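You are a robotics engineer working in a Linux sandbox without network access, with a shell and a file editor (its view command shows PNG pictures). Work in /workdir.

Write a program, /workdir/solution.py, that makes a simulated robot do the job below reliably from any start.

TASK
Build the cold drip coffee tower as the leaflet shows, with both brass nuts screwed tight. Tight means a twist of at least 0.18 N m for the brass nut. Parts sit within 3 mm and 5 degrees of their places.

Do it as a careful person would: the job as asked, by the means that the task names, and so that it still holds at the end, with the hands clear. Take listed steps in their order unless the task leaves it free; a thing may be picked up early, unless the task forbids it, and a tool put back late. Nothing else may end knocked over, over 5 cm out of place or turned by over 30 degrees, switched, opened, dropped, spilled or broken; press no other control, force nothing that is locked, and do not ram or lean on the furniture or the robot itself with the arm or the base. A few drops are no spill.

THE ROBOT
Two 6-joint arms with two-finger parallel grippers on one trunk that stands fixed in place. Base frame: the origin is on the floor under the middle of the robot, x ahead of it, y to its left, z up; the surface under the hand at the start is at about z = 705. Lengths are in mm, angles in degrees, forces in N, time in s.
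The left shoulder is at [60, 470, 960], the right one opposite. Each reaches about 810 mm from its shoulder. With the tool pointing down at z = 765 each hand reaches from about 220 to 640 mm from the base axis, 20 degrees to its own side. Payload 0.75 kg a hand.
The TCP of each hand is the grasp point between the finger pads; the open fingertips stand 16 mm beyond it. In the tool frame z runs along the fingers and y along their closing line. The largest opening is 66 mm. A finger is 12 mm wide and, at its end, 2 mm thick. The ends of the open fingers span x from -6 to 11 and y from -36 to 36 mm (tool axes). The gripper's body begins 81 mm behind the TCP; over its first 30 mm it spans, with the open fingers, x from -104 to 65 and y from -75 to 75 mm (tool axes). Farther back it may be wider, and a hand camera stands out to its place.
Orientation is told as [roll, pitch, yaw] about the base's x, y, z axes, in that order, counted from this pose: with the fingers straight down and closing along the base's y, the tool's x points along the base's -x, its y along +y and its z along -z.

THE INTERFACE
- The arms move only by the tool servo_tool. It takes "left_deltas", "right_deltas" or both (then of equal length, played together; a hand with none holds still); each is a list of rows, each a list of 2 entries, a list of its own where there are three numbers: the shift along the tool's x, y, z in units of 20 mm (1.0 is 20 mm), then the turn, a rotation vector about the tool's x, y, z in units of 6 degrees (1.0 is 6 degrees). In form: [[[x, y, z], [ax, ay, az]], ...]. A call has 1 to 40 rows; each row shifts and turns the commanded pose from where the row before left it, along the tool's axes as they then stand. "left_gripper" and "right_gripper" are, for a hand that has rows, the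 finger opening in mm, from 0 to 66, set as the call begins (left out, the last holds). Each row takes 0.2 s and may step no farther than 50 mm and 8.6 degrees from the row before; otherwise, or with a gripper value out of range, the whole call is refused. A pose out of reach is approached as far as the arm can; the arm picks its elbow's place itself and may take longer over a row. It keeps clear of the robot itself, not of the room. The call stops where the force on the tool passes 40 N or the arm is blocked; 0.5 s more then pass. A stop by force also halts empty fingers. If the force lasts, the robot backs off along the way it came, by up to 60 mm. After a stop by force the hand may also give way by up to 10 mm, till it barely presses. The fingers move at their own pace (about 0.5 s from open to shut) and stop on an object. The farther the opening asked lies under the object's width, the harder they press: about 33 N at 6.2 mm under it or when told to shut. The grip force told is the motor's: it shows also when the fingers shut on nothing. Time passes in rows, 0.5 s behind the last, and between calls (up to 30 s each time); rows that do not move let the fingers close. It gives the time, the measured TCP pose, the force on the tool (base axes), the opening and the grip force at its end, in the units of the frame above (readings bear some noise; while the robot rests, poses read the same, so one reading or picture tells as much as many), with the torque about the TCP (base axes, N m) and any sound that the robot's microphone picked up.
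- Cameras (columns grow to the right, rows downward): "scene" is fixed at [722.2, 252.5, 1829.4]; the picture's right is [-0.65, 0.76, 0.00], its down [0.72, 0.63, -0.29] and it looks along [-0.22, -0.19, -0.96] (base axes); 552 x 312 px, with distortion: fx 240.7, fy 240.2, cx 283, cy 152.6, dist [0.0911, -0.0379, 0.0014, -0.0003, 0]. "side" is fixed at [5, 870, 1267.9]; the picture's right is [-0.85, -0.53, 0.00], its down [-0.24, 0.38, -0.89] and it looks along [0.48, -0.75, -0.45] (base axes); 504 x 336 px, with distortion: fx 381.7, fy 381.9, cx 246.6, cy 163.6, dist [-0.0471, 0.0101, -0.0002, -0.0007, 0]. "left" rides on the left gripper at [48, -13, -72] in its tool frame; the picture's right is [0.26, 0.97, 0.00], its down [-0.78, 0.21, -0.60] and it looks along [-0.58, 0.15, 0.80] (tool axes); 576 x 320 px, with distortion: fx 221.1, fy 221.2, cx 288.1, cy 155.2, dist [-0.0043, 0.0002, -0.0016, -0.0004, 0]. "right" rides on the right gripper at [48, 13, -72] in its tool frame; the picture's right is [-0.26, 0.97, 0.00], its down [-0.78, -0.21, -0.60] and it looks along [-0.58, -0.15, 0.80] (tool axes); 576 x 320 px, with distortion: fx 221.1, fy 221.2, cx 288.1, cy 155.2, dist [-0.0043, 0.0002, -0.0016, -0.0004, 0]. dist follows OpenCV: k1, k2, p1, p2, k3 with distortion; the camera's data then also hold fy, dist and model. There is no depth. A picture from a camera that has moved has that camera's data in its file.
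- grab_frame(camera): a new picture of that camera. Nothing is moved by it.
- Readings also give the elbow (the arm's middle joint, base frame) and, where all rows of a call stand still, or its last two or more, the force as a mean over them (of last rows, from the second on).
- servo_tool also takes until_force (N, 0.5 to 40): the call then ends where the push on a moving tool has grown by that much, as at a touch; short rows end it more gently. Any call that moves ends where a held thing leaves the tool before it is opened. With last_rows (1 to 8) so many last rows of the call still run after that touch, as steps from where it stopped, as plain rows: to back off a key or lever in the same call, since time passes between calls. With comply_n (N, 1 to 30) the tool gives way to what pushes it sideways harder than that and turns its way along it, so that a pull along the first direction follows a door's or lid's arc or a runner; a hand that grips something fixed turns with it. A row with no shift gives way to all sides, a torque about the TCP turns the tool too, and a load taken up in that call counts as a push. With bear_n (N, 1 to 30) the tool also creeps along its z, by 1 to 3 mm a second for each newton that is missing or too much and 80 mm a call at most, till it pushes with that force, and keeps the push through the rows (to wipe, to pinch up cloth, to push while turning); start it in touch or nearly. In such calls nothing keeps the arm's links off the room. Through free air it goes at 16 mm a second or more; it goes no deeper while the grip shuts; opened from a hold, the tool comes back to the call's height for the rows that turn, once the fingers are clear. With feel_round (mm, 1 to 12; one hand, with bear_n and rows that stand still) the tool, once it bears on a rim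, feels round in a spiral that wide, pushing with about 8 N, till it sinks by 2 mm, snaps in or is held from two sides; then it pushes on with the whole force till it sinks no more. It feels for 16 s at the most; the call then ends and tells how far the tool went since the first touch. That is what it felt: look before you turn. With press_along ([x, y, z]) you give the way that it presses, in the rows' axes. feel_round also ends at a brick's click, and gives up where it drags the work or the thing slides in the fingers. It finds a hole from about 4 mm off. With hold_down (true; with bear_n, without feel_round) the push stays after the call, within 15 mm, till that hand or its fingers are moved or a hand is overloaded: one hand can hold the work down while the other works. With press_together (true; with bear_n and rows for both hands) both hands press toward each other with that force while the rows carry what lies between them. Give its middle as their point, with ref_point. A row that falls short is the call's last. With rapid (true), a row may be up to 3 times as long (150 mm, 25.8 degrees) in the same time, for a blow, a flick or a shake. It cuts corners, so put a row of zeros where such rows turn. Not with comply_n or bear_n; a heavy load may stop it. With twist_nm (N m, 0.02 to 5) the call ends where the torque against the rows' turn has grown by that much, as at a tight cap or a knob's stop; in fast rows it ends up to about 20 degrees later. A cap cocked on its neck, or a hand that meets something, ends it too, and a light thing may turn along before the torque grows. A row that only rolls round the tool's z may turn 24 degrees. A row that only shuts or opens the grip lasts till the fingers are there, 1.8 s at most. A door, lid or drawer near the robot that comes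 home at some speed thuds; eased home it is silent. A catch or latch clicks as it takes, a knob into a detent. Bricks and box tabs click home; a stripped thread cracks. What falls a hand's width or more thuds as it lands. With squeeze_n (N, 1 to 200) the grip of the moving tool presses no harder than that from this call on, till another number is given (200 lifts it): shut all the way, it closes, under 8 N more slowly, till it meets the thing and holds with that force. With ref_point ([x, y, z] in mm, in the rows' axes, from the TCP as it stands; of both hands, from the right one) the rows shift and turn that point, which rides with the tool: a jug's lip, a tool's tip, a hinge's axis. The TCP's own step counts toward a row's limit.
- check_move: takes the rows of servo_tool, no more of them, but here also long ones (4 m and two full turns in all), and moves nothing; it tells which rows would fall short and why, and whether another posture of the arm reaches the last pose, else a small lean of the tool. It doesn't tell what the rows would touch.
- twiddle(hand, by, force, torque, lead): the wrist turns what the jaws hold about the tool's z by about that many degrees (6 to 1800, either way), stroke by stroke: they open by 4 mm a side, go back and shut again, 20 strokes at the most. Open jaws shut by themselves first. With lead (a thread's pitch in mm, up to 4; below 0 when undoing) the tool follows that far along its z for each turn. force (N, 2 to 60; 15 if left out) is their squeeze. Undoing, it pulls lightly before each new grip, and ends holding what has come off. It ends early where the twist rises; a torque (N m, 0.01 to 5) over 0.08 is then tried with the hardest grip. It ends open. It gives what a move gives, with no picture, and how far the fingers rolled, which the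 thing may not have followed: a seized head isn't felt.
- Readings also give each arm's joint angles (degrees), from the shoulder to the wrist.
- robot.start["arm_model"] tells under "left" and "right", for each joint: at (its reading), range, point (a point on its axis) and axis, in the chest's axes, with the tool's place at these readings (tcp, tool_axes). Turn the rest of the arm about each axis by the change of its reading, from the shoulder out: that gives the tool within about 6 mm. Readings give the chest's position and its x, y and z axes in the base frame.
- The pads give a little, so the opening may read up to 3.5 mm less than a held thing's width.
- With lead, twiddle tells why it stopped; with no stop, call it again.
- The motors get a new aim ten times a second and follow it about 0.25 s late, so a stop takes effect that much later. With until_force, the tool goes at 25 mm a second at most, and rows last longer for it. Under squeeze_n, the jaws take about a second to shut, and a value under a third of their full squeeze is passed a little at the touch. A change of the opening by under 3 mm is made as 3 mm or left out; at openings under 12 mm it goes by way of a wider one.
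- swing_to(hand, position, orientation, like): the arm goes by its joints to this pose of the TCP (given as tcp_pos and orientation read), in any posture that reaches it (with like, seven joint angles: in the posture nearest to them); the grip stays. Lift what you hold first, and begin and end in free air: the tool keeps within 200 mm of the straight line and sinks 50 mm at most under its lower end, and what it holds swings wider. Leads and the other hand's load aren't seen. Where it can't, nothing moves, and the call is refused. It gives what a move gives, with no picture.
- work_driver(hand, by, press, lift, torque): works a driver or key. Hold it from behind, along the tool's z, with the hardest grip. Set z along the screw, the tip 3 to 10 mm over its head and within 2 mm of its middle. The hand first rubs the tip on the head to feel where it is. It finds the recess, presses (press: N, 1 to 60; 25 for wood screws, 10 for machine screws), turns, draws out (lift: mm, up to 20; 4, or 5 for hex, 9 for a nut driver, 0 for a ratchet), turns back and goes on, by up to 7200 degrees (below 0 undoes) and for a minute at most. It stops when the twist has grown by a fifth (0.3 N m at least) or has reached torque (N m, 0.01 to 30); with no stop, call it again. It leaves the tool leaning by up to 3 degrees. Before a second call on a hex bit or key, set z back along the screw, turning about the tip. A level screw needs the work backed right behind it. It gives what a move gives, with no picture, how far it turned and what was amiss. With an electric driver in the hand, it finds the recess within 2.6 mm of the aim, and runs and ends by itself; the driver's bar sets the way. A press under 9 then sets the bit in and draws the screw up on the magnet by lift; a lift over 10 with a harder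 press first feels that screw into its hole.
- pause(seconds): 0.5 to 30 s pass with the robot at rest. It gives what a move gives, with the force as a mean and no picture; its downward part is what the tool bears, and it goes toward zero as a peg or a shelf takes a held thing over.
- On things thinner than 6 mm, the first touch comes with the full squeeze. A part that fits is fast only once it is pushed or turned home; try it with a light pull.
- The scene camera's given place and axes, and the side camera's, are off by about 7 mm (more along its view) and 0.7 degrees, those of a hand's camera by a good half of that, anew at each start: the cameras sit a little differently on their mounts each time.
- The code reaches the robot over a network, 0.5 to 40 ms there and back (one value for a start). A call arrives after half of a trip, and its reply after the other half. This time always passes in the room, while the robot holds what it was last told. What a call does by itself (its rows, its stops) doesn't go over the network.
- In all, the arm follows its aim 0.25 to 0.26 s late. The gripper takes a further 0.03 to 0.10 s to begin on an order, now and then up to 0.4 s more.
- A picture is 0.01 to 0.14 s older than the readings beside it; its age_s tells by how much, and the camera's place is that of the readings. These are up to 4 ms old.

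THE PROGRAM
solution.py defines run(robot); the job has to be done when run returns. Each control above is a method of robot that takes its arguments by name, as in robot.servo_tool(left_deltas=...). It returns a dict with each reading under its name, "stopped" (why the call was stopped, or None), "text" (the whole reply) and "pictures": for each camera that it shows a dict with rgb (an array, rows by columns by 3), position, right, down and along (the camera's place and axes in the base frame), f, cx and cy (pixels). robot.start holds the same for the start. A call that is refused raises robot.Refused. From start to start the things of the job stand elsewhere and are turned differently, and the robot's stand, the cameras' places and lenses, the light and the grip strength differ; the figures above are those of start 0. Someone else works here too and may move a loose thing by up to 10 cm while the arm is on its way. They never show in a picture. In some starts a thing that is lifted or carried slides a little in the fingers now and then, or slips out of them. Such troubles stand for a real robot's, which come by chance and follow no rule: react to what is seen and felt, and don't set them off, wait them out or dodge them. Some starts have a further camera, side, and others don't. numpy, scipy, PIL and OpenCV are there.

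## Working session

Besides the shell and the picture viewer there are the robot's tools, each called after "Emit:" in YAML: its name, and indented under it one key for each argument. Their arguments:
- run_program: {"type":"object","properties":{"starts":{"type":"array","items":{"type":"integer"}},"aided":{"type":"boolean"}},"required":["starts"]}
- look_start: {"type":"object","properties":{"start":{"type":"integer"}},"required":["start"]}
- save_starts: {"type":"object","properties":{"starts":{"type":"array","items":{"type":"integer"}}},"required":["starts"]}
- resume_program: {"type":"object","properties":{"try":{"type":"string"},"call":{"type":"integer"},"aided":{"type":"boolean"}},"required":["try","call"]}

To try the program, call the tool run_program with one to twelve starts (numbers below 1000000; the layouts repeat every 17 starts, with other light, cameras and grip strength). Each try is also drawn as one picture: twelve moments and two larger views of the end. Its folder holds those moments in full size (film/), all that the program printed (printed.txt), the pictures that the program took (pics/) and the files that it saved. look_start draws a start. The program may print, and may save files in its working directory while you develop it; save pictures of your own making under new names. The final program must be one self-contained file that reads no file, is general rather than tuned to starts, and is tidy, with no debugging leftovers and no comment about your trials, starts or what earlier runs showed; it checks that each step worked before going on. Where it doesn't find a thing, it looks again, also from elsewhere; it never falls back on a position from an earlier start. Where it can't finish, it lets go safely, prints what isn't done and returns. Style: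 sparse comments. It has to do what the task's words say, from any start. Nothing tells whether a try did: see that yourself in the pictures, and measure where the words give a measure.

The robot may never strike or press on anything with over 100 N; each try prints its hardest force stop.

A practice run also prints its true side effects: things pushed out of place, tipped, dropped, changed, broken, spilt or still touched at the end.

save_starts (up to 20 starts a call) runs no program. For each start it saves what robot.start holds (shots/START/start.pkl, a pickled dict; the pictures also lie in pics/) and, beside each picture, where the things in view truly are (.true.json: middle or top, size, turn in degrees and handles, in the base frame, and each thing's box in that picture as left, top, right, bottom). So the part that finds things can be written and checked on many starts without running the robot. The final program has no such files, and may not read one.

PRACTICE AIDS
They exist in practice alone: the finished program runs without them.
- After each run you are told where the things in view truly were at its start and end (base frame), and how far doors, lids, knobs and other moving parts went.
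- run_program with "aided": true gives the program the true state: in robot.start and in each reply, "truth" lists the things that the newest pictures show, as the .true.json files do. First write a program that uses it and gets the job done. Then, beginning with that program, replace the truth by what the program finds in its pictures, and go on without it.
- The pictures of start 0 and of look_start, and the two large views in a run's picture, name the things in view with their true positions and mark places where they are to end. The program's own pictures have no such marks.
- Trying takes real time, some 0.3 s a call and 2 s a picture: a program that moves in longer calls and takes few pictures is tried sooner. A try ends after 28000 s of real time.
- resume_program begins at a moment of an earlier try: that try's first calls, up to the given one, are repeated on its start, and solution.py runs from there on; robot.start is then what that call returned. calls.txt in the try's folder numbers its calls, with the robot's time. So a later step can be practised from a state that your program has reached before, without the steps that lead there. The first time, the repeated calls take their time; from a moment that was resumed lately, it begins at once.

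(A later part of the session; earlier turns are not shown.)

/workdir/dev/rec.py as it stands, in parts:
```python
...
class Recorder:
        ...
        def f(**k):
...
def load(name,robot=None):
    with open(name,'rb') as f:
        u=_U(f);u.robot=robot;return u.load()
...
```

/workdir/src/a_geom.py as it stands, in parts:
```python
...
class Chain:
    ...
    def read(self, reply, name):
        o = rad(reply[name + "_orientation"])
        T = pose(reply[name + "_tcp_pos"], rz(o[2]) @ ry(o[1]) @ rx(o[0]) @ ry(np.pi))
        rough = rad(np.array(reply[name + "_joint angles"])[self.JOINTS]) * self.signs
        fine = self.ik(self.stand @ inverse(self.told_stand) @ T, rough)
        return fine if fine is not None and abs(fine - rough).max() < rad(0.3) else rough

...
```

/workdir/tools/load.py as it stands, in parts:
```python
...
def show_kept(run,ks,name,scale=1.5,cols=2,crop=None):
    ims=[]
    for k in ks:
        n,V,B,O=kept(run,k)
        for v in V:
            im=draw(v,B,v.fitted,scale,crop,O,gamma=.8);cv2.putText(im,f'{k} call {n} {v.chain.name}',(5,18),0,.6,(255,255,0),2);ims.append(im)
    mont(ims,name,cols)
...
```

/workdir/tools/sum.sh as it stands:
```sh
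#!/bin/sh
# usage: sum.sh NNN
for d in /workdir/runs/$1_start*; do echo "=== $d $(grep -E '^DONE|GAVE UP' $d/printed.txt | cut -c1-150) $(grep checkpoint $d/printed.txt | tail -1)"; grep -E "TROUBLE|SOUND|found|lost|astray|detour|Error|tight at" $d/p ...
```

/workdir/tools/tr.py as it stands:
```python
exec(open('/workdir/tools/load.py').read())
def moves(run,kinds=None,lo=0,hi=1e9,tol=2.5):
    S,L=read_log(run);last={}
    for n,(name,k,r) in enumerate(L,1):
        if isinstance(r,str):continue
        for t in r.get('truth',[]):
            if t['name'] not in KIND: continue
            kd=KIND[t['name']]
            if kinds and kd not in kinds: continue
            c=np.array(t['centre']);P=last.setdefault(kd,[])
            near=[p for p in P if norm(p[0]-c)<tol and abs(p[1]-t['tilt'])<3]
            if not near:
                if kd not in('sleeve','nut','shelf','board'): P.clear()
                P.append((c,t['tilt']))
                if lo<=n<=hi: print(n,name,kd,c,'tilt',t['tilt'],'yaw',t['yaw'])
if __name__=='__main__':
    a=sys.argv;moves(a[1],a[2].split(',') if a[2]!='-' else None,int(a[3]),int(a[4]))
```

Emit:
run_program:
  starts: [33,39,45,49,42,44,57,43]
  aided: true

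```text
start 33: the program ran to its end; ended at 1378 s after 840 calls; force stops 0; side effects: none; picture: runs/032_start33/film.png
truly, at the start (base frame, mm): amber jar middle [544.0, 166.0, 742.0], turned -42.0 degrees; jar strainer middle [481.0, 426.0, 722.0], turned -81.0 degrees; grounds cup middle [395.0, 408.0, 746.0], turned 79.0 degrees; stemmed filter middle [291.0, 276.0, 747.0], turned 69.0 degrees; drip spreader middle [262.0, 403.0, 718.0], turned 94.0 degrees; water tank middle [457.0, 245.0, 751.0], turned -90.0 degrees; needle valve middle [322.0, -250.0, 764.0], turned -90.0 degrees; tank lid middle [278.0, -358.0, 721.0], turned -60.0 degrees; tower shelf middle [570.0, -243.0, 719.0], turned 84.0 degrees; brass sleeve middle [407.0, -240.0, 756.0], turned -90.0 degrees; tower shelf middle [485.0, -325.0, 719.0], turned -90.0 degrees; brass sleeve middle [407.0, -355.0, 756.0], turned -90.0 degrees; brass nut middle [398.0, -460.0, 715.0], turned 176.0 degrees; brass nut middle [298.0, -429.0, 722.0], turned 174.0 degrees; drip tower base middle [472.0, -10.0, 817.0], turned -90.0 degrees; glassware board middle [447.0, 305.0, 709.0], turned -90.0 degrees
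truly, at the end (base frame, mm): amber jar middle [344.0, -12.0, 757.0], turned -14.0 degrees; jar strainer middle [344.0, -12.0, 789.0], turned 18.0 degrees; grounds cup middle [344.0, -12.0, 836.0], turned 125.0 degrees; stemmed filter middle [345.0, -12.0, 857.0], turned 145.0 degrees; drip spreader middle [344.0, -13.0, 869.0], turned -79.0 degrees; water tank middle [344.0, -12.0, 937.0], turned -153.0 degrees; needle valve middle [344.0, -12.0, 946.0], turned -43.0 degrees; tank lid middle [344.0, -12.0, 975.0], turned -112.0 degrees; tower shelf middle [344.0, -12.0, 815.0], turned 92.0 degrees; brass sleeve middle [346.0, -86.0, 862.0], turned -134.0 degrees; tower shelf middle [344.0, -12.0, 909.0], turned -88.0 degrees; brass sleeve middle [342.0, 63.0, 862.0], turned 0.0 degrees; brass nut middle [347.0, -87.0, 922.0], turned -50.0 degrees; brass nut middle [342.0, 63.0, 922.0], turned -133.0 degrees; teal gym shorts middle [370.0, -683.0, 740.0], its own corners (two of the hem, then the upper outer ends) [[419.0, -694.0, 706.0], [414.0, -577.0, 706.0], [303.0, -564.0, 710.0], [280.0, -712.0, 707.0]], the middle of its top edge [349.0, -606.0, 706.0], 18% lying open; tower parts board middle [448.0, -325.0, 719.0], turned -90.0 degrees
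truly, parts that move: coffee mill crank turns from 0 (shut) to 360 (open) degrees: 0 at the start, 0 to 0 on the way, 0 at the end
825     off gate [ 3.79  0.03 -1.55] [ 0.57 -1.94  0.  ]
 825     stir (2, 3)
 828     measured 0.68 0.72 279 [0.1  0.13 0.12]
 828     off gate [ 0.93  0.15 -3.35] [ 0.12 -0.32  0.  ]
 828     off seat [0.98 0.18 2.55] [ 0.12 -0.32  0.  ]
 831     measured 0.65 0.72 277 [0.11 0.13 0.12]
 831     off seat [1.06 0.17 2.69] [ 0.46 -0.67  0.  ]
 835     measured 0.65 0.74 288 [0.09 0.11 0.13]
 835     placed [-0.19 -0.14 -0.3 ] [0.72 0.27 0.01]
== checkpoint 14 call 838 t 1372 cpu 98
DONE 1378.2

start 39: the program ran to its end; ended at 1372 s after 812 calls; force stops 0; side effects: none; picture: runs/032_start39/film.png
truly, at the start (base frame, mm): amber jar middle [469.0, 237.0, 745.0], turned -69.0 degrees; jar strainer middle [438.0, 413.0, 722.0], turned 17.0 degrees; grounds cup middle [601.0, 384.0, 746.0], turned 87.0 degrees; stemmed filter middle [497.0, 323.0, 747.0], turned 164.0 degrees; drip spreader middle [289.0, 340.0, 721.0], turned 27.0 degrees; water tank middle [581.0, 123.0, 742.0], turned -6.0 degrees; needle valve middle [322.0, -250.0, 764.0], turned -90.0 degrees; tank lid middle [288.0, -335.0, 721.0], turned -141.0 degrees; tower shelf middle [595.0, -381.0, 719.0], turned 97.0 degrees; brass sleeve middle [407.0, -240.0, 756.0], turned -90.0 degrees; tower shelf middle [485.0, -325.0, 719.0], turned -90.0 degrees; brass sleeve middle [407.0, -355.0, 756.0], turned -90.0 degrees; brass nut middle [316.0, -430.0, 722.0], turned -131.0 degrees; brass nut middle [364.0, -230.0, 722.0], turned 136.0 degrees; tower parts board middle [447.0, -325.0, 719.0], turned -90.0 degrees; drip tower base middle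 [472.0, -10.0, 817.0], turned -90.0 degrees
truly, at the end (base frame, mm): amber jar middle [345.0, -19.0, 757.0], turned -11.0 degrees; jar strainer middle [344.0, -18.0, 789.0], turned 67.0 degrees; grounds cup middle [344.0, -19.0, 836.0], turned 121.0 degrees; stemmed filter middle [344.0, -18.0, 857.0], turned 151.0 degrees; drip spreader middle [344.0, -18.0, 869.0], turned 125.0 degrees; water tank middle [346.0, -19.0, 937.0], turned -52.0 degrees; needle valve middle [346.0, -19.0, 946.0], turned -74.0 degrees; tank lid middle [345.0, -19.0, 975.0], turned -169.0 degrees; tower shelf middle [344.0, -19.0, 815.0], turned 91.0 degrees; brass sleeve middle [347.0, -94.0, 862.0], turned -91.0 degrees; tower shelf middle [345.0, -19.0, 909.0], turned -89.0 degrees; brass sleeve middle [344.0, 56.0, 862.0], turned 0.0 degrees; brass nut middle [343.0, 56.0, 922.0], turned -147.0 degrees; brass nut middle [346.0, -94.0, 922.0], turned -38.0 degrees; teal gym shorts middle [370.0, -683.0, 740.0], its own corners (two of the hem, then the upper outer ends) [[419.0, -694.0, 706.0], [414.0, -577.0, 706.0], [303.0, -564.0, 710.0], [280.0, -712.0, 707.0]], the middle of its top edge [349.0, -606.0, 706.0], 18% lying open; tower parts board middle [447.0, -325.0, 719.0], turned -90.0 degrees
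truly, parts that move: coffee mill crank turns from 0 (shut) to 360 (open) degrees: 0 at the start, 0 to 0 on the way, 0 at the end
0.13 0.14 0.12]
 797     off gate [ 1.15  0.98 -7.9 ] [ 0.4  -0.66 -0.  ]
 800     measured 0.65 0.61 316 [0.12 0.14 0.13]
 800     off gate [0.84 0.14 3.26] [-0.35 -0.64  0.01]
 803     measured 0.66 0.68 254 [0.13 0.15 0.14]
 803     off gate [ 1.31  0.48 -4.63] [-0.14 -0.39  0.  ]
 803     off seat [1.39 0.53 1.26] [-0.14 -0.39  0.  ]
 807     measured 0.65 0.67 306 [0.11 0.14 0.16]
 807     placed [-0.04 -0.1   0.9 ] [-1.86 -0.42  0.02]
== checkpoint 14 call 810 t 1366 cpu 113
DONE 1372.4

start 45: the program ran to its end; ended at 1345 s after 839 calls; force stops 0; side effects: none; picture: runs/032_start45/film.png
truly, at the start (base frame, mm): amber jar middle [484.0, 255.0, 740.0], turned 140.0 degrees; jar strainer middle [427.0, 427.0, 722.0], turned 107.0 degrees; grounds cup middle [595.0, 463.0, 746.0], turned 22.0 degrees; stemmed filter middle [295.0, 289.0, 747.0], turned -58.0 degrees; drip spreader middle [459.0, 514.0, 721.0], turned -165.0 degrees; water tank middle [589.0, 103.0, 742.0], turned -72.0 degrees; needle valve middle [322.0, -150.0, 764.0], turned -90.0 degrees; tank lid middle [327.0, -230.0, 721.0], turned -90.0 degrees; tower shelf middle [572.0, -225.0, 719.0], turned -90.0 degrees; brass sleeve middle [407.0, -140.0, 756.0], turned -90.0 degrees; tower shelf middle [495.0, -276.0, 719.0], turned 89.0 degrees; brass sleeve middle [407.0, -255.0, 756.0], turned -90.0 degrees; brass nut middle [332.0, -295.0, 722.0], turned 38.0 degrees; brass nut middle [416.0, -188.0, 722.0], turned -158.0 degrees; tower parts board middle [447.0, -225.0, 719.0], turned -90.0 degrees; drip tower base middle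 [472.0, 90.0, 817.0], turned -90.0 degrees
truly, at the end (base frame, mm): amber jar middle [346.0, 13.0, 757.0], turned 137.0 degrees; jar strainer middle [346.0, 14.0, 789.0], turned 154.0 degrees; grounds cup middle [346.0, 13.0, 836.0], turned 51.0 degrees; stemmed filter middle [345.0, 14.0, 857.0], turned 15.0 degrees; drip spreader middle [346.0, 13.0, 869.0], turned 143.0 degrees; water tank middle [346.0, 13.0, 937.0], turned -102.0 degrees; needle valve middle [346.0, 13.0, 946.0], turned -90.0 degrees; tank lid middle [345.0, 13.0, 975.0], turned -103.0 degrees; tower shelf middle [345.0, 13.0, 909.0], turned -90.0 degrees; brass sleeve middle [345.0, -62.0, 862.0], turned -90.0 degrees; tower shelf middle [346.0, 12.0, 815.0], turned 90.0 degrees; brass sleeve middle [345.0, 88.0, 862.0], turned -31.0 degrees; brass nut middle [346.0, -62.0, 922.0], turned -61.0 degrees; brass nut middle [346.0, 88.0, 922.0], turned 170.0 degrees; teal gym shorts middle [370.0, -583.0, 740.0], its own corners (two of the hem, then the upper outer ends) [[419.0, -594.0, 706.0], [414.0, -477.0, 706.0], [303.0, -464.0, 710.0], [280.0, -612.0, 707.0]], the middle of its top edge [349.0, -506.0, 706.0], 18% lying open; coffee mill crank middle [590.0, -637.0, 903.0], turned to 0.0 degrees (shut 0.0, open 360.0)
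truly, parts that move: coffee mill crank turns from 0 (shut) to 360 (open) degrees: 0 at the start, 0 to 0 on the way, 0 at the end; coffee mill drawer slides from 0 (shut) to 75 (open) mm: 0 at the start, 0 to 0 on the way, 0 at the end
0.12 0.12 0.13]
 824     off gate [-0.33  0.74  3.58] [-0.38  0.02  0.  ]
 827     measured 0.67 0.66 274 [0.12 0.13 0.13]
 827     off gate [ 0.15  1.01 -3.43] [ 0.16 -0.43  0.  ]
 827     off seat [0.18 1.03 2.63] [ 0.16 -0.43  0.  ]
 830     measured 0.64 0.66 269 [0.12 0.13 0.13]
 830     off seat [0.54 1.31 1.99] [ 0.29 -0.96 -0.  ]
 834     measured 0.67 0.66 252 [0.14 0.12 0.17]
 834     placed [ 0.33  0.24 -0.21] [ 1.21  0.14 -0.  ]
== checkpoint 14 call 837 t 1339 cpu 100
DONE 1345.2

start 49: the program ran to its end; ended at 1523 s after 918 calls; force stops 2, the hardest at 47 N; side effects: none; picture: runs/032_start49/film.png
truly, at the start (base frame, mm): amber jar middle [598.0, 289.0, 745.0], turned 91.0 degrees; jar strainer middle [583.0, 470.0, 722.0], turned 14.0 degrees; grounds cup middle [560.0, 382.0, 746.0], turned 167.0 degrees; stemmed filter middle [268.0, 212.0, 742.0], turned -37.0 degrees; drip spreader middle [286.0, 471.0, 721.0], turned 55.0 degrees; water tank middle [590.0, 108.0, 742.0], turned -94.0 degrees; needle valve middle [322.0, -200.0, 764.0], turned -90.0 degrees; tank lid middle [281.0, -255.0, 721.0], turned -80.0 degrees; tower shelf middle [572.0, -275.0, 719.0], turned -90.0 degrees; brass sleeve middle [407.0, -190.0, 756.0], turned -90.0 degrees; tower shelf middle [478.0, -304.0, 719.0], turned 83.0 degrees; brass sleeve middle [407.0, -305.0, 756.0], turned -90.0 degrees; brass nut middle [478.0, -173.0, 722.0], turned -39.0 degrees; brass nut middle [350.0, -322.0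, 722.0], turned 119.0 degrees; tower parts board middle [447.0, -275.0, 719.0], turned -90.0 degrees; drip tower base middle [472.0, 40.0, 817.0], turned -90.0 degrees
truly, at the end (base frame, mm): amber jar middle [346.0, -17.0, 757.0], turned 135.0 degrees; jar strainer middle [346.0, -17.0, 789.0], turned 55.0 degrees; grounds cup middle [347.0, -15.0, 836.0], turned -147.0 degrees; stemmed filter middle [347.0, -15.0, 857.0], turned 76.0 degrees; drip spreader middle [347.0, -15.0, 869.0], turned -48.0 degrees; water tank middle [346.0, -15.0, 937.0], turned -130.0 degrees; needle valve middle [346.0, -15.0, 946.0], turned -120.0 degrees; tank lid middle [345.0, -15.0, 975.0], turned -116.0 degrees; tower shelf middle [347.0, -16.0, 815.0], turned -90.0 degrees; brass sleeve middle [345.0, -91.0, 862.0], turned -89.0 degrees; tower shelf middle [346.0, -16.0, 909.0], turned 89.0 degrees; brass sleeve middle [347.0, 59.0, 862.0], turned -75.0 degrees; brass nut middle [346.0, -91.0, 922.0], turned -25.0 degrees; brass nut middle [347.0, 59.0, 922.0], turned 90.0 degrees; teal gym shorts middle [370.0, -633.0, 740.0], its own corners (two of the hem, then the upper outer ends) [[419.0, -644.0, 706.0], [414.0, -527.0, 706.0], [303.0, -514.0, 710.0], [280.0, -662.0, 707.0]], the middle of its top edge [349.0, -556.0, 706.0], 18% lying open; coffee mill crank middle [590.0, -687.0, 903.0], turned to 0.0 degrees (shut 0.0, open 360.0)
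truly, parts that move: coffee mill crank turns from 0 (shut) to 360 (open) degrees: 0 at the start, 0 to 0 on the way, 0 at the end
.13 0.13]
 903     off gate [-0.96 -0.78  5.21] [ 0.04 -0.08 -0.  ]
 906     measured 0.65 0.65 260 [0.14 0.14 0.12]
 906     off gate [-0.73 -0.07 -3.44] [ 2.47 -1.66 -0.01]
 906     off seat [-0.69 -0.04  2.58] [ 2.47 -1.66 -0.01]
 909     measured 0.65 0.66 256 [0.14 0.14 0.12]
 909     off seat [-0.65  0.02  2.64] [ 2.92 -2.   -0.01]
 913     measured 0.67 0.61 284 [0.13 0.14 0.14]
 913     placed [-0.52 -0.21  0.56] [-0.39  0.89 -0.  ]
== checkpoint 14 call 916 t 1517 cpu 126
DONE 1523.2

start 42: the program ran to its end; ended at 1591 s after 909 calls; force stops 0; side effects: none; picture: runs/032_start42/film.png
truly, at the start (base frame, mm): amber jar middle [580.0, 207.0, 740.0], turned 123.0 degrees; jar strainer middle [475.0, 451.0, 722.0], turned -172.0 degrees; grounds cup middle [306.0, 547.0, 732.0], turned -2.0 degrees; stemmed filter middle [301.0, 335.0, 747.0], turned -109.0 degrees; drip spreader middle [382.0, 389.0, 721.0], turned -78.0 degrees; water tank middle [471.0, 257.0, 751.0], turned -93.0 degrees; needle valve middle [304.0, -206.0, 764.0], turned -84.0 degrees; tank lid middle [302.0, -139.0, 717.0], turned -31.0 degrees; tower shelf middle [560.0, -257.0, 719.0], turned -84.0 degrees; brass sleeve middle [388.0, -188.0, 756.0], turned -84.0 degrees; tower shelf middle [474.0, -265.0, 719.0], turned -84.0 degrees; brass sleeve middle [399.0, -303.0, 756.0], turned -84.0 degrees; brass nut middle [353.0, -370.0, 722.0], turned -41.0 degrees; brass nut middle [404.0, -359.0, 722.0], turned -84.0 degrees; tower parts board middle [436.0, -269.0, 719.0], turned -84.0 degrees; drip tower base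 middle [472.0, 40.0, 817.0], turned -90.0 degrees
truly, at the end (base frame, mm): amber jar middle [358.0, 4.0, 757.0], turned 119.0 degrees; jar strainer middle [358.0, 4.0, 789.0], turned 157.0 degrees; grounds cup middle [357.0, 5.0, 836.0], turned -86.0 degrees; stemmed filter middle [357.0, 5.0, 857.0], turned -36.0 degrees; drip spreader middle [357.0, 5.0, 869.0], turned -107.0 degrees; water tank middle [356.0, 4.0, 937.0], turned -97.0 degrees; needle valve middle [356.0, 4.0, 946.0], turned -101.0 degrees; tank lid middle [357.0, 4.0, 975.0], turned -61.0 degrees; tower shelf middle [357.0, 4.0, 909.0], turned -92.0 degrees; brass sleeve middle [355.0, -71.0, 862.0], turned -86.0 degrees; tower shelf middle [357.0, 5.0, 815.0], turned -91.0 degrees; brass sleeve middle [359.0, 79.0, 862.0], turned -86.0 degrees; brass nut middle [359.0, 79.0, 922.0], turned 36.0 degrees; brass nut middle [355.0, -71.0, 922.0], turned -22.0 degrees; teal gym shorts middle [370.0, -633.0, 740.0], its own corners (two of the hem, then the upper outer ends) [[419.0, -644.0, 706.0], [414.0, -527.0, 706.0], [303.0, -514.0, 710.0], [280.0, -662.0, 707.0]], the middle of its top edge [349.0, -556.0, 706.0], 18% lying open; glassware board middle [437.0, 358.0, 709.0], turned -90.0 degrees
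truly, parts that move: coffee mill crank turns from 0 (shut) to 360 (open) degrees: 0 at the start, 0 to 0 on the way, 0 at the end; coffee mill drawer slides from 0 (shut) to 75 (open) mm: 0 at the start, 0 to 0 on the way, 0 at the end
16 0.18 0.1 ]
 894     off gate [-2.16  1.11  3.02] [ 0.3   0.47 -0.  ]
 897     measured 0.64 0.59 246 [0.17 0.21 0.11]
 897     off gate [-0.02  2.24 -3.34] [-1.59  3.08 -0.03]
 897     off seat [-0.08  2.27  2.53] [-1.59  3.08 -0.03]
 900     measured 0.65 0.57 247 [0.19 0.23 0.12]
 900     off seat [0.8  1.99 2.09] [-1.91  2.33 -0.  ]
 904     measured 0.6 0.62 263 [0.16 0.16 0.14]
 904     placed [ 1.21  0.45 -0.02] [ 0.63 -0.02  0.  ]
== checkpoint 14 call 907 t 1584 cpu 183
DONE 1590.8

start 44: the program ran to its end; ended at 1376 s after 800 calls; force stops 0; side effects: none; picture: runs/032_start44/film.png
truly, at the start (base frame, mm): amber jar middle [645.0, 175.0, 736.0], turned 74.0 degrees; jar strainer middle [507.0, 522.0, 722.0], turned 18.0 degrees; grounds cup middle [625.0, 592.0, 732.0], turned 1.0 degrees; stemmed filter middle [309.0, 376.0, 743.0], turned 33.0 degrees; drip spreader middle [417.0, 533.0, 720.0], turned -71.0 degrees; water tank middle [495.0, 245.0, 742.0], turned -173.0 degrees; needle valve middle [372.0, -150.0, 764.0], turned -90.0 degrees; tank lid middle [337.0, -202.0, 721.0], turned -173.0 degrees; tower shelf middle [665.0, -280.0, 719.0], turned -118.0 degrees; brass sleeve middle [457.0, -140.0, 756.0], turned -90.0 degrees; tower shelf middle [535.0, -225.0, 719.0], turned -90.0 degrees; brass sleeve middle [457.0, -255.0, 756.0], turned -90.0 degrees; brass nut middle [316.0, -125.0, 715.0], turned -29.0 degrees; brass nut middle [379.0, -320.0, 722.0], turned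 -2.0 degrees; tower parts board middle [497.0, -225.0, 719.0], turned -90.0 degrees; drip tower base middle [522.0, 90.0, 817.0], turned -90.0 degrees
truly, at the end (base frame, mm): amber jar middle [365.0, 8.0, 757.0], turned 87.0 degrees; jar strainer middle [365.0, 9.0, 789.0], turned 47.0 degrees; grounds cup middle [365.0, 10.0, 836.0], turned -137.0 degrees; stemmed filter middle [365.0, 11.0, 857.0], turned 170.0 degrees; drip spreader middle [365.0, 11.0, 869.0], turned -29.0 degrees; water tank middle [365.0, 9.0, 937.0], turned 126.0 degrees; needle valve middle [366.0, 9.0, 946.0], turned -92.0 degrees; tank lid middle [365.0, 9.0, 975.0], turned 168.0 degrees; tower shelf middle [365.0, 10.0, 815.0], turned -92.0 degrees; brass sleeve middle [363.0, -66.0, 862.0], turned -93.0 degrees; tower shelf middle [365.0, 9.0, 909.0], turned 88.0 degrees; brass sleeve middle [367.0, 84.0, 862.0], turned -88.0 degrees; brass nut middle [362.0, -66.0, 922.0], turned 16.0 degrees; brass nut middle [367.0, 84.0, 922.0], turned -32.0 degrees; teal gym shorts middle [420.0, -583.0, 740.0], its own corners (two of the hem, then the upper outer ends) [[469.0, -594.0, 706.0], [464.0, -477.0, 706.0], [353.0, -464.0, 710.0], [330.0, -612.0, 707.0]], the middle of its top edge [399.0, -506.0, 706.0], 18% lying open; glassware board middle [497.0, 405.0, 709.0], turned -90.0 degrees
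truly, parts that move: coffee mill crank turns from 0 (shut) to 360 (open) degrees: 0 at the start, 0 to 0 on the way, 0 at the end
0.12 0.11 0.12]
 785     off gate [ 0.   -0.47  3.88] [-0.42 -0.43  0.  ]
 788     measured 0.63 0.71 267 [0.12 0.12 0.13]
 788     off gate [ 1.25  1.44 -4.38] [ 0.65 -0.19  0.  ]
 788     off seat [1.23 1.48 1.57] [ 0.65 -0.19  0.  ]
 791     measured 0.64 0.68 271 [0.13 0.12 0.13]
 791     off seat [1.46 1.72 1.37] [ 1.14 -1.3   0.01]
 795     measured 0.64 0.76 244 [0.13 0.12 0.17]
 795     placed [-0.07  0.11 -0.86] [ 1.34  1.06 -0.01]
== checkpoint 14 call 798 t 1369 cpu 119
DONE 1375.7

start 57: the program ran to its end; ended at 1348 s after 815 calls; force stops 0; side effects: none; picture: runs/032_start57/film.png
truly, at the start (base frame, mm): amber jar middle [602.0, 271.0, 736.0], turned -21.0 degrees; jar strainer middle [333.0, 461.0, 722.0], turned 135.0 degrees; grounds cup middle [591.0, 645.0, 732.0], turned 3.0 degrees; stemmed filter middle [260.0, 359.0, 743.0], turned 38.0 degrees; drip spreader middle [295.0, 561.0, 721.0], turned 161.0 degrees; water tank middle [537.0, 406.0, 751.0], turned 119.0 degrees; needle valve middle [321.0, -113.0, 764.0], turned -88.0 degrees; tank lid middle [339.0, -176.0, 721.0], turned -68.0 degrees; tower shelf middle [609.0, -247.0, 719.0], turned 90.0 degrees; brass sleeve middle [405.0, -99.0, 756.0], turned -88.0 degrees; tower shelf middle [486.0, -181.0, 719.0], turned -88.0 degrees; brass sleeve middle [410.0, -214.0, 756.0], turned -88.0 degrees; brass nut middle [542.0, -45.0, 715.0], turned 90.0 degrees; brass nut middle [300.0, -277.0, 722.0], turned -48.0 degrees; drip tower base middle [472.0, 140.0, 817.0], turned -90.0 degrees; tower parts board middle [448.0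, -182.0, 719.0], turned -88.0 degrees
truly, at the end (base frame, mm): amber jar middle [352.0, 64.0, 757.0], turned 23.0 degrees; jar strainer middle [352.0, 64.0, 789.0], turned -167.0 degrees; grounds cup middle [351.0, 65.0, 836.0], turned -124.0 degrees; stemmed filter middle [351.0, 66.0, 857.0], turned -161.0 degrees; drip spreader middle [350.0, 65.0, 869.0], turned 70.0 degrees; water tank middle [352.0, 63.0, 937.0], turned 28.0 degrees; needle valve middle [352.0, 63.0, 946.0], turned -129.0 degrees; tank lid middle [351.0, 63.0, 975.0], turned -104.0 degrees; tower shelf middle [351.0, 64.0, 815.0], turned 89.0 degrees; brass sleeve middle [353.0, 138.0, 862.0], turned -113.0 degrees; tower shelf middle [351.0, 64.0, 909.0], turned -91.0 degrees; brass sleeve middle [350.0, -12.0, 862.0], turned -13.0 degrees; brass nut middle [349.0, -11.0, 922.0], turned 118.0 degrees; brass nut middle [353.0, 139.0, 922.0], turned -89.0 degrees; teal gym shorts middle [370.0, -533.0, 740.0], its own corners (two of the hem, then the upper outer ends) [[419.0, -544.0, 706.0], [414.0, -427.0, 706.0], [303.0, -414.0, 710.0], [280.0, -562.0, 707.0]], the middle of its top edge [349.0, -456.0, 706.0], 18% lying open; coffee mill crank middle [590.0, -587.0, 903.0], turned to 0.0 degrees (shut 0.0, open 360.0)
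truly, parts that move: coffee mill crank turns from 0 (shut) to 360 (open) degrees: 0 at the start, 0 to 0 on the way, 0 at the end
.13 0.13]
 800     off gate [ 0.68 -0.27 -8.34] [-0.4   0.44 -0.  ]
 803     measured 0.65 0.58 310 [0.12 0.13 0.13]
 803     off gate [-1.56 -0.92  2.17] [ 1.29 -1.43  0.01]
 806     measured 0.66 0.67 257 [0.13 0.13 0.13]
 806     off gate [ 0.09 -0.14 -5.34] [-0.15 -1.03  0.01]
 806     off seat [ 0.11 -0.1   0.62] [-0.15 -1.03  0.01]
 810     measured 0.68 0.63 296 [0.14 0.14 0.17]
 810     placed [-0.22 -0.15 -0.2 ] [-1.14  1.19 -0.  ]
== checkpoint 14 call 813 t 1341 cpu 111
DONE 1347.9

start 43: the program ran to its end; ended at 1358 s after 802 calls; force stops 0; side effects: none; picture: runs/032_start43/film.png
truly, at the start (base frame, mm): amber jar middle [669.0, 200.0, 745.0], turned -139.0 degrees; jar strainer middle [377.0, 217.0, 722.0], turned -178.0 degrees; grounds cup middle [537.0, 388.0, 746.0], turned -84.0 degrees; stemmed filter middle [358.0, 347.0, 743.0], turned -179.0 degrees; drip spreader middle [396.0, 414.0, 721.0], turned 178.0 degrees; water tank middle [508.0, 140.0, 740.0], turned 144.0 degrees; needle valve middle [423.0, -264.0, 764.0], turned -89.0 degrees; tank lid middle [376.0, -368.0, 720.0], turned 154.0 degrees; tower shelf middle [724.0, -379.0, 719.0], turned 104.0 degrees; brass sleeve middle [508.0, -252.0, 756.0], turned -89.0 degrees; tower shelf middle [588.0, -335.0, 719.0], turned -89.0 degrees; brass sleeve middle [510.0, -367.0, 756.0], turned -89.0 degrees; brass nut middle [432.0, -434.0, 722.0], turned -172.0 degrees; brass nut middle [527.0, -457.0, 722.0], turned 100.0 degrees; tower parts board middle [550.0, -336.0, 719.0], turned -89.0 degrees; drip tower base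 middle [572.0, -10.0, 817.0], turned -90.0 degrees
truly, at the end (base frame, mm): amber jar middle [410.0, -24.0, 757.0], turned -111.0 degrees; jar strainer middle [410.0, -24.0, 789.0], turned -180.0 degrees; grounds cup middle [410.0, -23.0, 836.0], turned -111.0 degrees; stemmed filter middle [410.0, -21.0, 857.0], turned -55.0 degrees; drip spreader middle [410.0, -22.0, 869.0], turned -139.0 degrees; water tank middle [410.0, -23.0, 937.0], turned -171.0 degrees; needle valve middle [410.0, -22.0, 946.0], turned -136.0 degrees; tank lid middle [410.0, -22.0, 975.0], turned 49.0 degrees; tower shelf middle [411.0, -23.0, 909.0], turned -91.0 degrees; brass sleeve middle [409.0, -98.0, 862.0], turned -93.0 degrees; tower shelf middle [410.0, -23.0, 815.0], turned -91.0 degrees; brass sleeve middle [412.0, 52.0, 862.0], turned -19.0 degrees; brass nut middle [412.0, 52.0, 922.0], turned 162.0 degrees; brass nut middle [409.0, -98.0, 922.0], turned 157.0 degrees; teal gym shorts middle [470.0, -683.0, 740.0], its own corners (two of the hem, then the upper outer ends) [[519.0, -694.0, 706.0], [514.0, -577.0, 706.0], [403.0, -564.0, 710.0], [380.0, -712.0, 707.0]], the middle of its top edge [449.0, -606.0, 706.0], 18% lying open
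truly, parts that move: coffee mill crank turns from 0 (shut) to 360 (open) degrees: 0 at the start, 0 to 0 on the way, 0 at the end; coffee mill drawer slides from 0 (shut) to 75 (open) mm: 0 at the start, 0 to 0 on the way, 0 at the end
5 0.15 0.15]
 787     off gate [-0.19  0.13 -7.04] [ 0.12 -0.04 -0.  ]
 790     measured 0.62 0.59 307 [0.14 0.14 0.15]
 790     off gate [ 0.93 -0.01  3.01] [-0.4  -0.65  0.  ]
 793     measured 0.64 0.72 243 [0.14 0.15 0.16]
 793     off gate [ 1.27  0.54 -5.16] [-0.05 -0.55  0.01]
 793     off seat [1.3  0.6  0.81] [-0.05 -0.55  0.01]
 797     measured 0.63 0.68 266 [0.14 0.16 0.19]
 797     placed [-0.35  0.67 -0.36] [ 0.91 -0.23 -0.  ]
== checkpoint 14 call 800 t 1352 cpu 101
DONE 1358.2
```

```bash
cd /workdir && tools/sum.sh 032 200 | awk '/===/{n=0} {if(n++<22)print}'
```

```text
=== /workdir/runs/032_start33 DONE 1378.2 == checkpoint 14 call 838 t 1372 cpu 98
 564     tight at 0.18 [0.   0.   0.   0.25]
 704     tight at -0.11 [0.   0.   0.   0.27]
=== /workdir/runs/032_start39 DONE 1372.4 == checkpoint 14 call 810 t 1366 cpu 113
!! TROUBLE call 90 t 196: the left arm was stopped: stopped in row 7 (left hand): the held thing left the tool;  @ install > lay > fetch > pick > line > send > play
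  92   lost from the hand jar 0.0 [467.35 240.26 791.05]
 104   found [('jar', ([466., 243., 744.]), 0, (1.44))]
 113   found [('jar', ([466., 242., 745.]), 0, (1.64))]
 559     tight at 0.23 [0.   0.   0.   0.35]
 691     tight at 0.59 [0.   0.   0.   0.24 0.36]
=== /workdir/runs/032_start42 DONE 1590.8 == checkpoint 14 call 907 t 1584 cpu 183
!! TROUBLE call 169 t 360: a pose is out of the right arm's reach @ install > lay > thread > sink > reach
!! TROUBLE call 180 t 393: a pose is out of the right arm's reach @ install > lay > bring > reach
!! TROUBLE call 194 t 428: a pose is out of the right arm's reach @ install > lay > bring > reach
 223   found [('shelf', ([ 473., -326.,  717.]), 0, (1.58))]
 232   found [('shelf', ([ 473., -326.,  717.]), 0, (1.74))]
!! TROUBLE call 241 t 526: the right arm was stopped: stopped in row 5 (right hand): the held thing left the tool;  @ install > lay > fetch > pick > line > send > play
 244   lost from the hand shelf 0.0 [ 475.6  -323.73  755.07]
 255   found [('shelf', ([ 475., -325.,  717.]), 0, (1.67))]
 264   found [('shelf', ([ 475., -325.,  717.]), 0, (1.81))]
 645     tight at 0.94 [0.   0.   0.   0.33]
 791     tight at -0.33 [0.   0.   0.   0.   0.38]
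=== /workdir/runs/032_start43 DONE 1358.2 == checkpoint 14 call 800 t 1352 cpu 101
 348   detour ((5.914603601187888), 'right', ([ 609.26, -396.66,  714.  ]), ([0., 0., 1.]), (29.999999999999993))
 370   found [('shelf', ([ 611., -396.,  715.]), 0, (1.62))]
 377   found [('shelf', ([ 611., -396.,  715.]), 0, (1.84))]
!! TROUBLE call 425 t 768: the right arm was stopped: stopped in row 5 (right hand): the held thing left the tool;  @ install > lay > bring > travel > follow > send > play
 428   lost from the hand nut 0.0 [ 520.81 -459.2   835.64]
 439   found [('nut', ([ 522., -465.,  715.]), 48, (1.46))]
 448   found [('nut', ([ 522., -465.,  715.]), 48, (1.49))]
 569     tight at 0.85 [0.   0.   0.   0.22 0.34]
 691     tight at -0.41 [0.   0.   0.   0.33]
=== /workdir/runs/032_start44 DONE 1375.7 == checkpoint 14 call 798 t 1369 cpu 119
!! TROUBLE call 379 t 702: the right arm was stopped: stopped in row 6 (right hand): the held thing left the tool;  @ install > lay > fetch > pick > line > send > play
 382   lost from the hand shelf 0.0 [ 535.46 -225.25  760.96]
 393   found [('shelf', ([ 536., -224.,  718.]), 0, (1.91))]
 400   found [('shelf', ([ 536., -224.,  718.]), 0, (2.0))]
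 433     astray
 550     tight at -0.23 [0.   0.   0.   0.35]
 670     tight at -0.65 [0.   0.   0.   0.32]
!! TROUBLE call 739 t 1273: the lid is not where it was @ install > lay > fetch > pick
 752   found [('lid', ([ 370., -266.,  720.]), 3, (1.76))]
 761   found [('lid', ([ 370., -266.,  720.]), 0, (1.83))]
=== /workdir/runs/032_start45 DONE 1345.2 == checkpoint 14 call 837 t 1339 cpu 100
 299     astray
 563     tight at 0.44 [0.   0.   0.   0.36]
 694     tight at 1.04 [0.   0.   0.   0.12 0.3 ]
!! TROUBLE call 773 t 1239: the lid is not where it was @ install > lay > fetch > pick
 786   found [('lid', ([ 364., -207.,  721.]), 0, (1.84))]
 795   found [('lid', ([ 364., -207.,  721.]), 0, (1.97))]
=== /workdir/runs/032_start49 DONE 1523.2 == checkpoint 14 call 916 t 1517 cpu 126
!! TROUBLE call 369 t 661: the sleeve does not come down to its seat @ install > lay > lower
!! TROUBLE call 412 t 728: the right arm was stopped: stopped in row 19 (right hand): the force on the tool passed its limit at 40 N (the readings are from after the stop);  @ install > lay > lower > 
!! TROUBLE call 449 t 774: the right arm was stopped: stopped in row 14 (right hand): the force on the tool passed its limit at 47 N (the readings are from after the stop);  @ install > lay > lower > 
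 478   found [('sleeve', ([ 355., -226.,  723.]), 91, (1.44))]
 487   found [('sleeve', ([ 356., -226.,  723.]), 90, (1.7))]
 680     tight at -0.11 [0.   0.   0.   0.34]
 808     tight at 0.42 [0.   0.   0.   0.32]
=== /workdir/runs/032_start57 DONE 1347.9 == checkpoint 14 call 813 t 1341 cpu 111
 562     tight at -0.62 [0.   0.   0.   0.26]
 693     tight at -0.41 [0.   0.   0.   0.   0.25]
```

View /workdir/runs/032_start49/film.png

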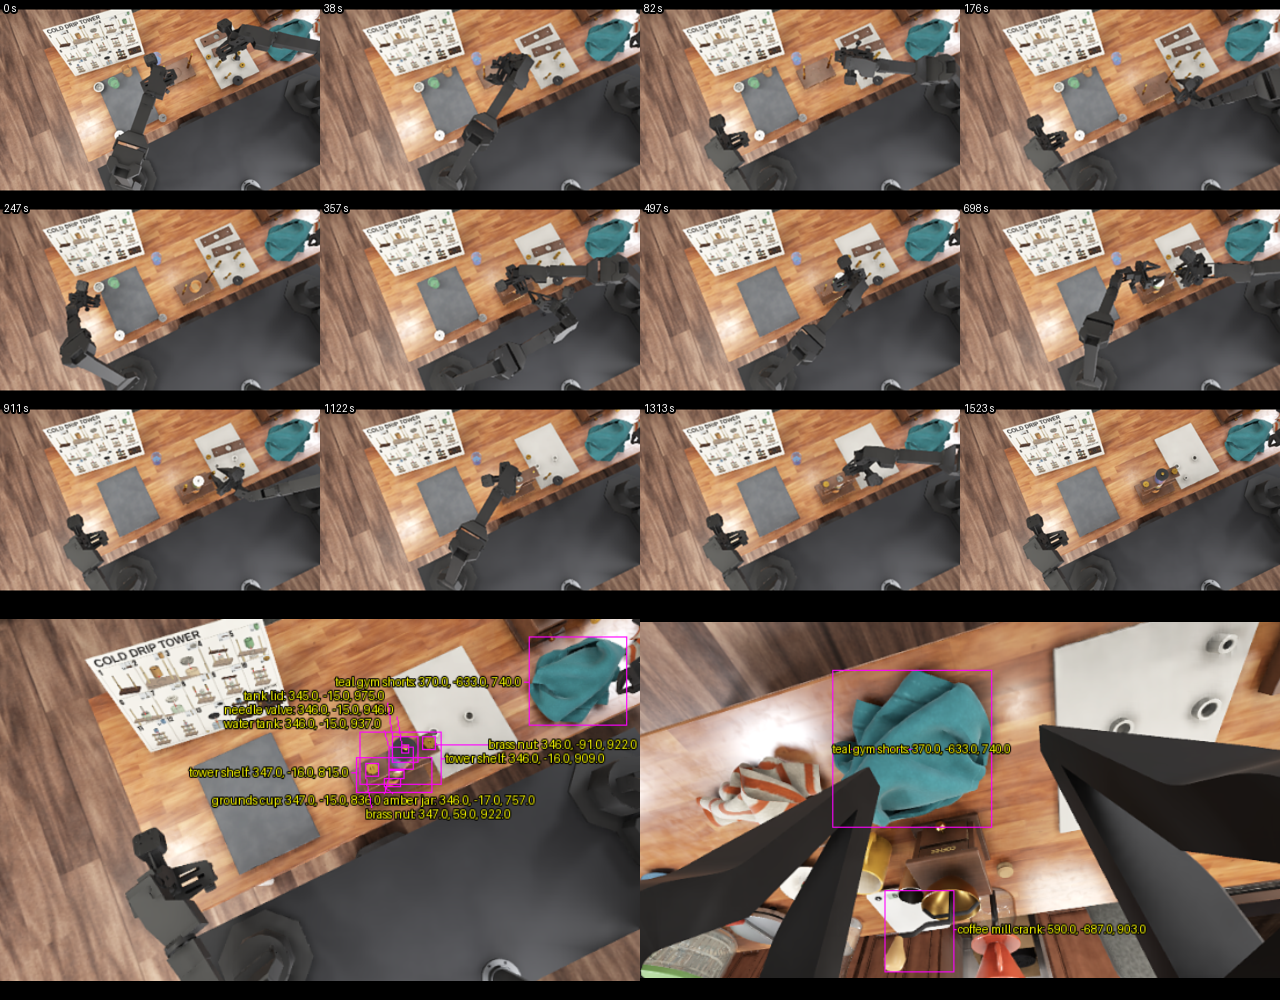

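```bash
cd /workdir && awk '/checkpoint 7 /{p=1} p{print} /checkpoint 8 /{exit}' runs/032_start49/printed.txt | grep -v "sink" | sed 's/np.float64//g; s/array//g; s/  */ /g' | cut -c1-130 | awk '/measured/{printf "%s  ", $3"/"$4"/"$5; next}{print}' | head -70; python tools/tr.py 032_start49 sleeve,base 335 460 | head -40
```

```text
== checkpoint 7 call 313 t 587 cpu 62
 313 sleeve plan 14.48 right [ 405.48 -189.7 755.31] 0.0 [-0.98 -3.66 68.7 ] 42.0
 317 refit sleeve [ 0.81 1.26 -0.14] 0.68 118
 319 at grasp [ 0.69 -0.65 1.76] 0.0
 320 opening 17.4
0.64/0.64/219  0.52/0.61/220   332 off gate [-1.14 -0.13 1.3 ] [-0.32 1.15 -0. ]
0.47/0.61/227   336 off gate [1.68 0.19 5.47] [-0.38 -1.03 0. ]
0.5/0.61/236   340 off gate [3.74 1.12 6.93] [-0.06 -0.59 -0. ]
0.5/0.58/243   345 off gate [ 2.97 -0.04 7.23] [-0.03 -0.85 -0. ]
0.5/0.58/248   348 off gate [ 4.39 -0.98 -3.51] [ 0.1 -0.35 0. ]
 348 off seat [ 4.07 -0.8 104.49] [ 0.1 -0.35 0. ]
0.61/0.46/140   351 off seat [ 7.64 -3.36 16.86] [ 0.72 -2.01 0.01]
0.58/0.46/134   354 off seat [ 9.46 -3.24 12.35] [ 0.32 -2.05 -0. ]
0.59/0.48/136   357 off seat [13.04 -2.3 12.61] [ 0.77 -3.94 -0. ]
0.56/0.47/127   360 off seat [13.73 -2.55 12.56] [ 0.08 -2.34 0. ]
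0.57/0.47/134   363 off seat [16.52 -1.96 12.72] [ 0.94 -1.59 0. ]
0.54/0.48/112   366 off seat [15.25 -2.86 12.98] [ 0.95 -2.85 0.01]
0.56/0.47/112  !! TROUBLE call 369 t 661: the sleeve does not come down to its seat @ install > lay > lower
 382 resight 0.63 [-2.99 -5.92 -1.14] -0.09 [(0.57), (0.39), (0.62), (0.6), (0.73), (0.44), (0.68), (0.61)]
0.62/0.47/180  0.62/0.46/191   393 off gate [-8.98 3.53 4.2 ] [0.23 2.65 0.02]
0.61/0.46/182   399 off gate [ 3.1 -3.83 3.14] [-0.57 1.62 -0. ]
0.61/0.52/206   402 off gate [6.25 0.27 4.18] [-0.04 -3.29 0.01]
0.62/0.46/202   407 off gate [0.26 0.72 8.71] [ 0.6 -0.48 0.01]
0.62/0.45/203   410 off gate [-6.45 -0.82 -5.14] [-0.84 6. -0.02]
 410 off seat [ -7.42 -0.67 102.86] [-0.84 6. -0.02]
 STOP 411 stopped in row 19 (right hand): the force on the tool passed its limit at 40 N (the readings are from after the stop); t
!! TROUBLE call 412 t 728: the right arm was stopped: stopped in row 19 (right hand): the force on the tool passed its limit at 40
 425 resight 0.64 [ 0.64 -0.29 -0.85] -2.34 [(0.6), (0.49), (0.48), (0.56), (0.75), (0.42), (0.79), (0.58)]
0.66/0.35/175  0.67/0.42/202  0.66/0.43/192   436 off gate [ 1.71 -0.27 6.17] [ 3.05 -1.24 -0.01]
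0.66/0.47/189   439 off gate [2.03 1.38 4.47] [ 1.46 -2.88 -0. ]
0.67/0.48/187   444 off gate [-0.83 0.58 6.56] [ 0.04 0.37 -0. ]
0.67/0.46/200   447 off gate [ 0.04 1.09 -8.24] [ 0.08 -0.12 0. ]
 447 off seat [-0.15 1.27 99.76] [ 0.08 -0.12 0. ]
 STOP 448 stopped in row 14 (right hand): the force on the tool passed its limit at 47 N (the readings are from after the stop); t
!! TROUBLE call 449 t 774: the right arm was stopped: stopped in row 14 (right hand): the force on the tool passed its limit at 47
 462 resight 0.66 [ 1.24 -0.53 0.12] 0.23 [(0.65), (0.54), (0.54), (0.63), (0.67), (0.47), (0.78), (0.57)]
 478 found [('sleeve', ([ 355., -226., 723.]), 91, (1.44))]
 487 found [('sleeve', ([ 356., -226., 723.]), 90, (1.7))]
 487 placed [ 31.48 -99.3 -97.55] [ 77.7 -44.56 0. ]
 487 sleeve plan 3.79 right [ 355.52 -225.86 722.76] 89.57 [-6.08 1.63 67.1 ] 60.0
 492 refit sleeve [ 0.03 -0.73 0.45] 0.87 116
 494 at grasp [-0.18 -1.03 0.69] 4.0
 495 opening 17.5
0.66/0.77/185  0.67/0.83/186   505 off gate [0.14 0.74 2.82] [-0.08 0.11 0. ]
0.7/0.8/185   508 off gate [ 0.07 0.56 -1.75] [-0.91 1.04 0. ]
 508 stir (2, 3)
0.65/0.81/185   511 off gate [ 0.52 -0.57 -8.85] [ 0.57 0.39 -0. ]
 511 off seat [ 0.62 -0.54 99.15] [ 0.57 0.39 -0. ]
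0.63/0.76/138   514 off seat [-0.32 -0.25 -0.21] [-0.55 0.23 0. ]
0.58/0.74/145   518 placed [-0.79 -0.28 -0.66] [ 0.04 -0.47 0. ]
== checkpoint 8 call 521 t 912 cpu 96
338 servo_tool sleeve [347. -90. 951.] tilt 2 yaw -139.0
346 servo_tool sleeve [347. -91. 939.] tilt 3 yaw -138.0
349 servo_tool sleeve [347. -90. 862.] tilt 0 yaw -136.0
375 servo_tool sleeve [343. -88. 976.] tilt 1 yaw -138.0
379 servo_tool sleeve [343. -86. 979.] tilt 1 yaw -138.0
383 servo_tool sleeve [328. -93. 976.] tilt 3 yaw -132.0
388 servo_tool sleeve [323. -92. 962.] tilt 2 yaw -132.0
390 servo_tool sleeve [327. -94. 963.] tilt 2 yaw -132.0
394 servo_tool sleeve [333. -97. 963.] tilt 2 yaw -132.0
400 servo_tool sleeve [330. -94. 966.] tilt 3 yaw -132.0
403 servo_tool sleeve [326. -95. 969.] tilt 1 yaw -132.0
404 servo_tool sleeve [326. -92. 969.] tilt 1 yaw -132.0
408 servo_tool sleeve [326. -94. 954.] tilt 1 yaw -132.0
411 servo_tool sleeve [347. -75. 911.] tilt 7 yaw -131.0
426 servo_tool sleeve [333. -90. 977.] tilt 18 yaw -133.0
433 servo_tool sleeve [330. -95. 975.] tilt 5 yaw -134.0
441 servo_tool sleeve [328. -92. 979.] tilt 1 yaw -134.0
445 servo_tool sleeve [327. -91. 965.] tilt 1 yaw -134.0
448 servo_tool sleeve [342. -91. 932.] tilt 3 yaw -134.0
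448 servo_tool sleeve [354.  60. 865.] tilt 4 yaw -73.0
448 servo_tool base [353. -16. 820.] tilt 4 yaw -89.0
449 swing_to sleeve [339. -91. 932.] tilt 3 yaw -134.0
451 servo_tool sleeve [334. -92. 932.] tilt 11 yaw -133.0
451 servo_tool base [345. -16. 817.] tilt 0 yaw -89.0
455 servo_tool sleeve [335. -92. 991.] tilt 11 yaw -134.0
```

```bash
cd /workdir && awk '/checkpoint 2 /{p=1} p{print} /checkpoint 3 /{exit}' runs/032_start42/printed.txt | sed 's/np.float64//g; s/array//g; s/  */ /g' | cut -c1-170 | head -40; for s in 33 39 42 43 44 45 49 57; do echo -n "$s: "; grep -E "twist|tight at" runs/032_start$s/printed.txt | awk '/twist/{if($4>0.085) printf "%s:%s ", $1,$4; next} {printf "| "}'; echo; done
```

```text
== checkpoint 2 call 154 t 305 cpu 42
 154 shelf plan 9.45 right [ 471.54 -260.36 717.79] 0.0 [22.2 0. 18.23] 5.0
 160 refit shelf [ 0.66 -0.44 0.46] 0.75 247
 162 at grasp [ 1.01 0.06 -1.09] 0.0
 163 opening 53.3
 169 measured 0.69 0.68 661 [0.05 0.07 0.13]
!! TROUBLE call 169 t 360: a pose is out of the right arm's reach @ install > lay > thread > sink > reach
 180 resight 0.73 [ 0.47 0.77 -0.31] -0.59 [(0.68), (0.72), (0.84)]
!! TROUBLE call 180 t 393: a pose is out of the right arm's reach @ install > lay > bring > reach
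 194 resight 0.74 [-0.22 -0.33 -0.04] 0.24 [(0.69), (0.76), (0.83)]
!! TROUBLE call 194 t 428: a pose is out of the right arm's reach @ install > lay > bring > reach
 207 resight 0.75 [-0.26 -0.47 -0.1 ] -0.19 [(0.71), (0.7), (0.83)]
 223 found [('shelf', ([ 473., -326., 717.]), 0, (1.58))]
 232 found [('shelf', ([ 473., -326., 717.]), 0, (1.74))]
 232 placed [ 125.32 -329.89 -98.02] [ 0. 0. -0.55]
 232 shelf plan 14.24 right [ 473.45 -325.66 716.98] 0.0 [-81.9 0. 18.29] 30.0
 236 refit shelf [ 0.19 -0.44 0.51] 0.6 200
 238 at grasp [-1.46 -0.41 -0.4 ] 0.48
 239 opening 53.3
 STOP 240 stopped in row 5 (right hand): the held thing left the tool; the commanded pose is now the measured one | st position: [-0.1, -0.0, 960.0] chest axes: [[1.0, 0.
!! TROUBLE call 241 t 526: the right arm was stopped: stopped in row 5 (right hand): the held thing left the tool; the commanded pose is now the measured one @ install > 
 244 lost from the hand shelf 0.0 [ 475.6 -323.73 755.07]
 255 found [('shelf', ([ 475., -325., 717.]), 0, (1.67))]
 264 found [('shelf', ([ 475., -325., 717.]), 0, (1.81))]
 264 placed [ 126.67 -328.86 -97.89] [-0. 0. -1.18]
 264 shelf plan 12.55 right [ 474.8 -324.63 717.11] 0.0 [-77.3 0. 18.09] 35.0
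 269 refit shelf [-0.25 -0.86 0.76] 0.71 179
 271 at grasp [-0.76 0.36 -0.1 ] 0.6
 272 opening 53.3
 278 measured 0.64 0.69 409 [0.14 0.36 0.13]
 279 sink [-1.98 0.55 -0.25]
 280 sink [-2.29 1.05 0.67]
 281 sink [ 1.32 0.18 -1.13]
 282 sink [-0.48 0.06 -0.23]
 284 measured 0.62 0.78 403 [0.15 0.35 0.14]
 284 off gate [-0.33 0.33 4.88] [-0.03 0.09 -0.01]
 287 measured 0.67 0.77 375 [0.15 0.38 0.14]
 287 off gate [-0.39 0.4 -7.35] [0.16 0.34 0.33]
 287 off seat [ -0.37 0.37 110.65] [0.16 0.34 0.33]
 290 measured 0.74 0.77 205 [0.15 0.42 0.15]
33: 558:0.16 559:0.15 560:0.25 561:0.22 | 699:0.27 700:0.13 701:0.21 | 
39: 553:0.09 554:0.2 555:0.21 556:0.35 | 680:0.1 681:0.24 682:0.12 688:0.36 | 
42: 641:0.18 642:0.33 | 786:0.19 787:0.17 788:0.38 | 
43: 556:0.09 557:0.17 558:0.22 559:0.11 565:0.14 566:0.34 | 686:0.25 687:0.16 688:0.33 | 
44: 539:0.09 544:0.11 545:0.18 546:0.31 547:0.35 | 665:0.23 666:0.15 667:0.32 | 
45: 559:0.26 560:0.36 | 679:0.09 682:0.12 688:0.16 689:0.3 690:0.25 691:0.2 | 
49: 675:0.12 676:0.26 677:0.34 | 802:0.13 803:0.3 804:0.32 805:0.21 | 
57: 557:0.26 558:0.1 559:0.13 | 687:0.14 689:0.25 690:0.15 | 
```

```bash
cd /workdir && rm -f v/*.png && ls runs/032_start49 | grep -E "kept03[2-5]" | tr '\n' ' ' && cat > /tmp/d.py <<'EOF'
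exec(open('/workdir/tools/load.py').read())
ks=sorted(int(f[-8:-4]) for f in glob.glob('runs/032_start49/kept03[2-5]*'))
show_kept('032_start49',[ks[0],332,351],'v/a.png',1.4)
EOF
python /tmp/d.py
```

```text
kept0326.pkl kept0332.pkl kept0336.pkl kept0340.pkl kept0345.pkl kept0348.pkl kept0351.pkl kept0354.pkl kept0357.pkl 
```

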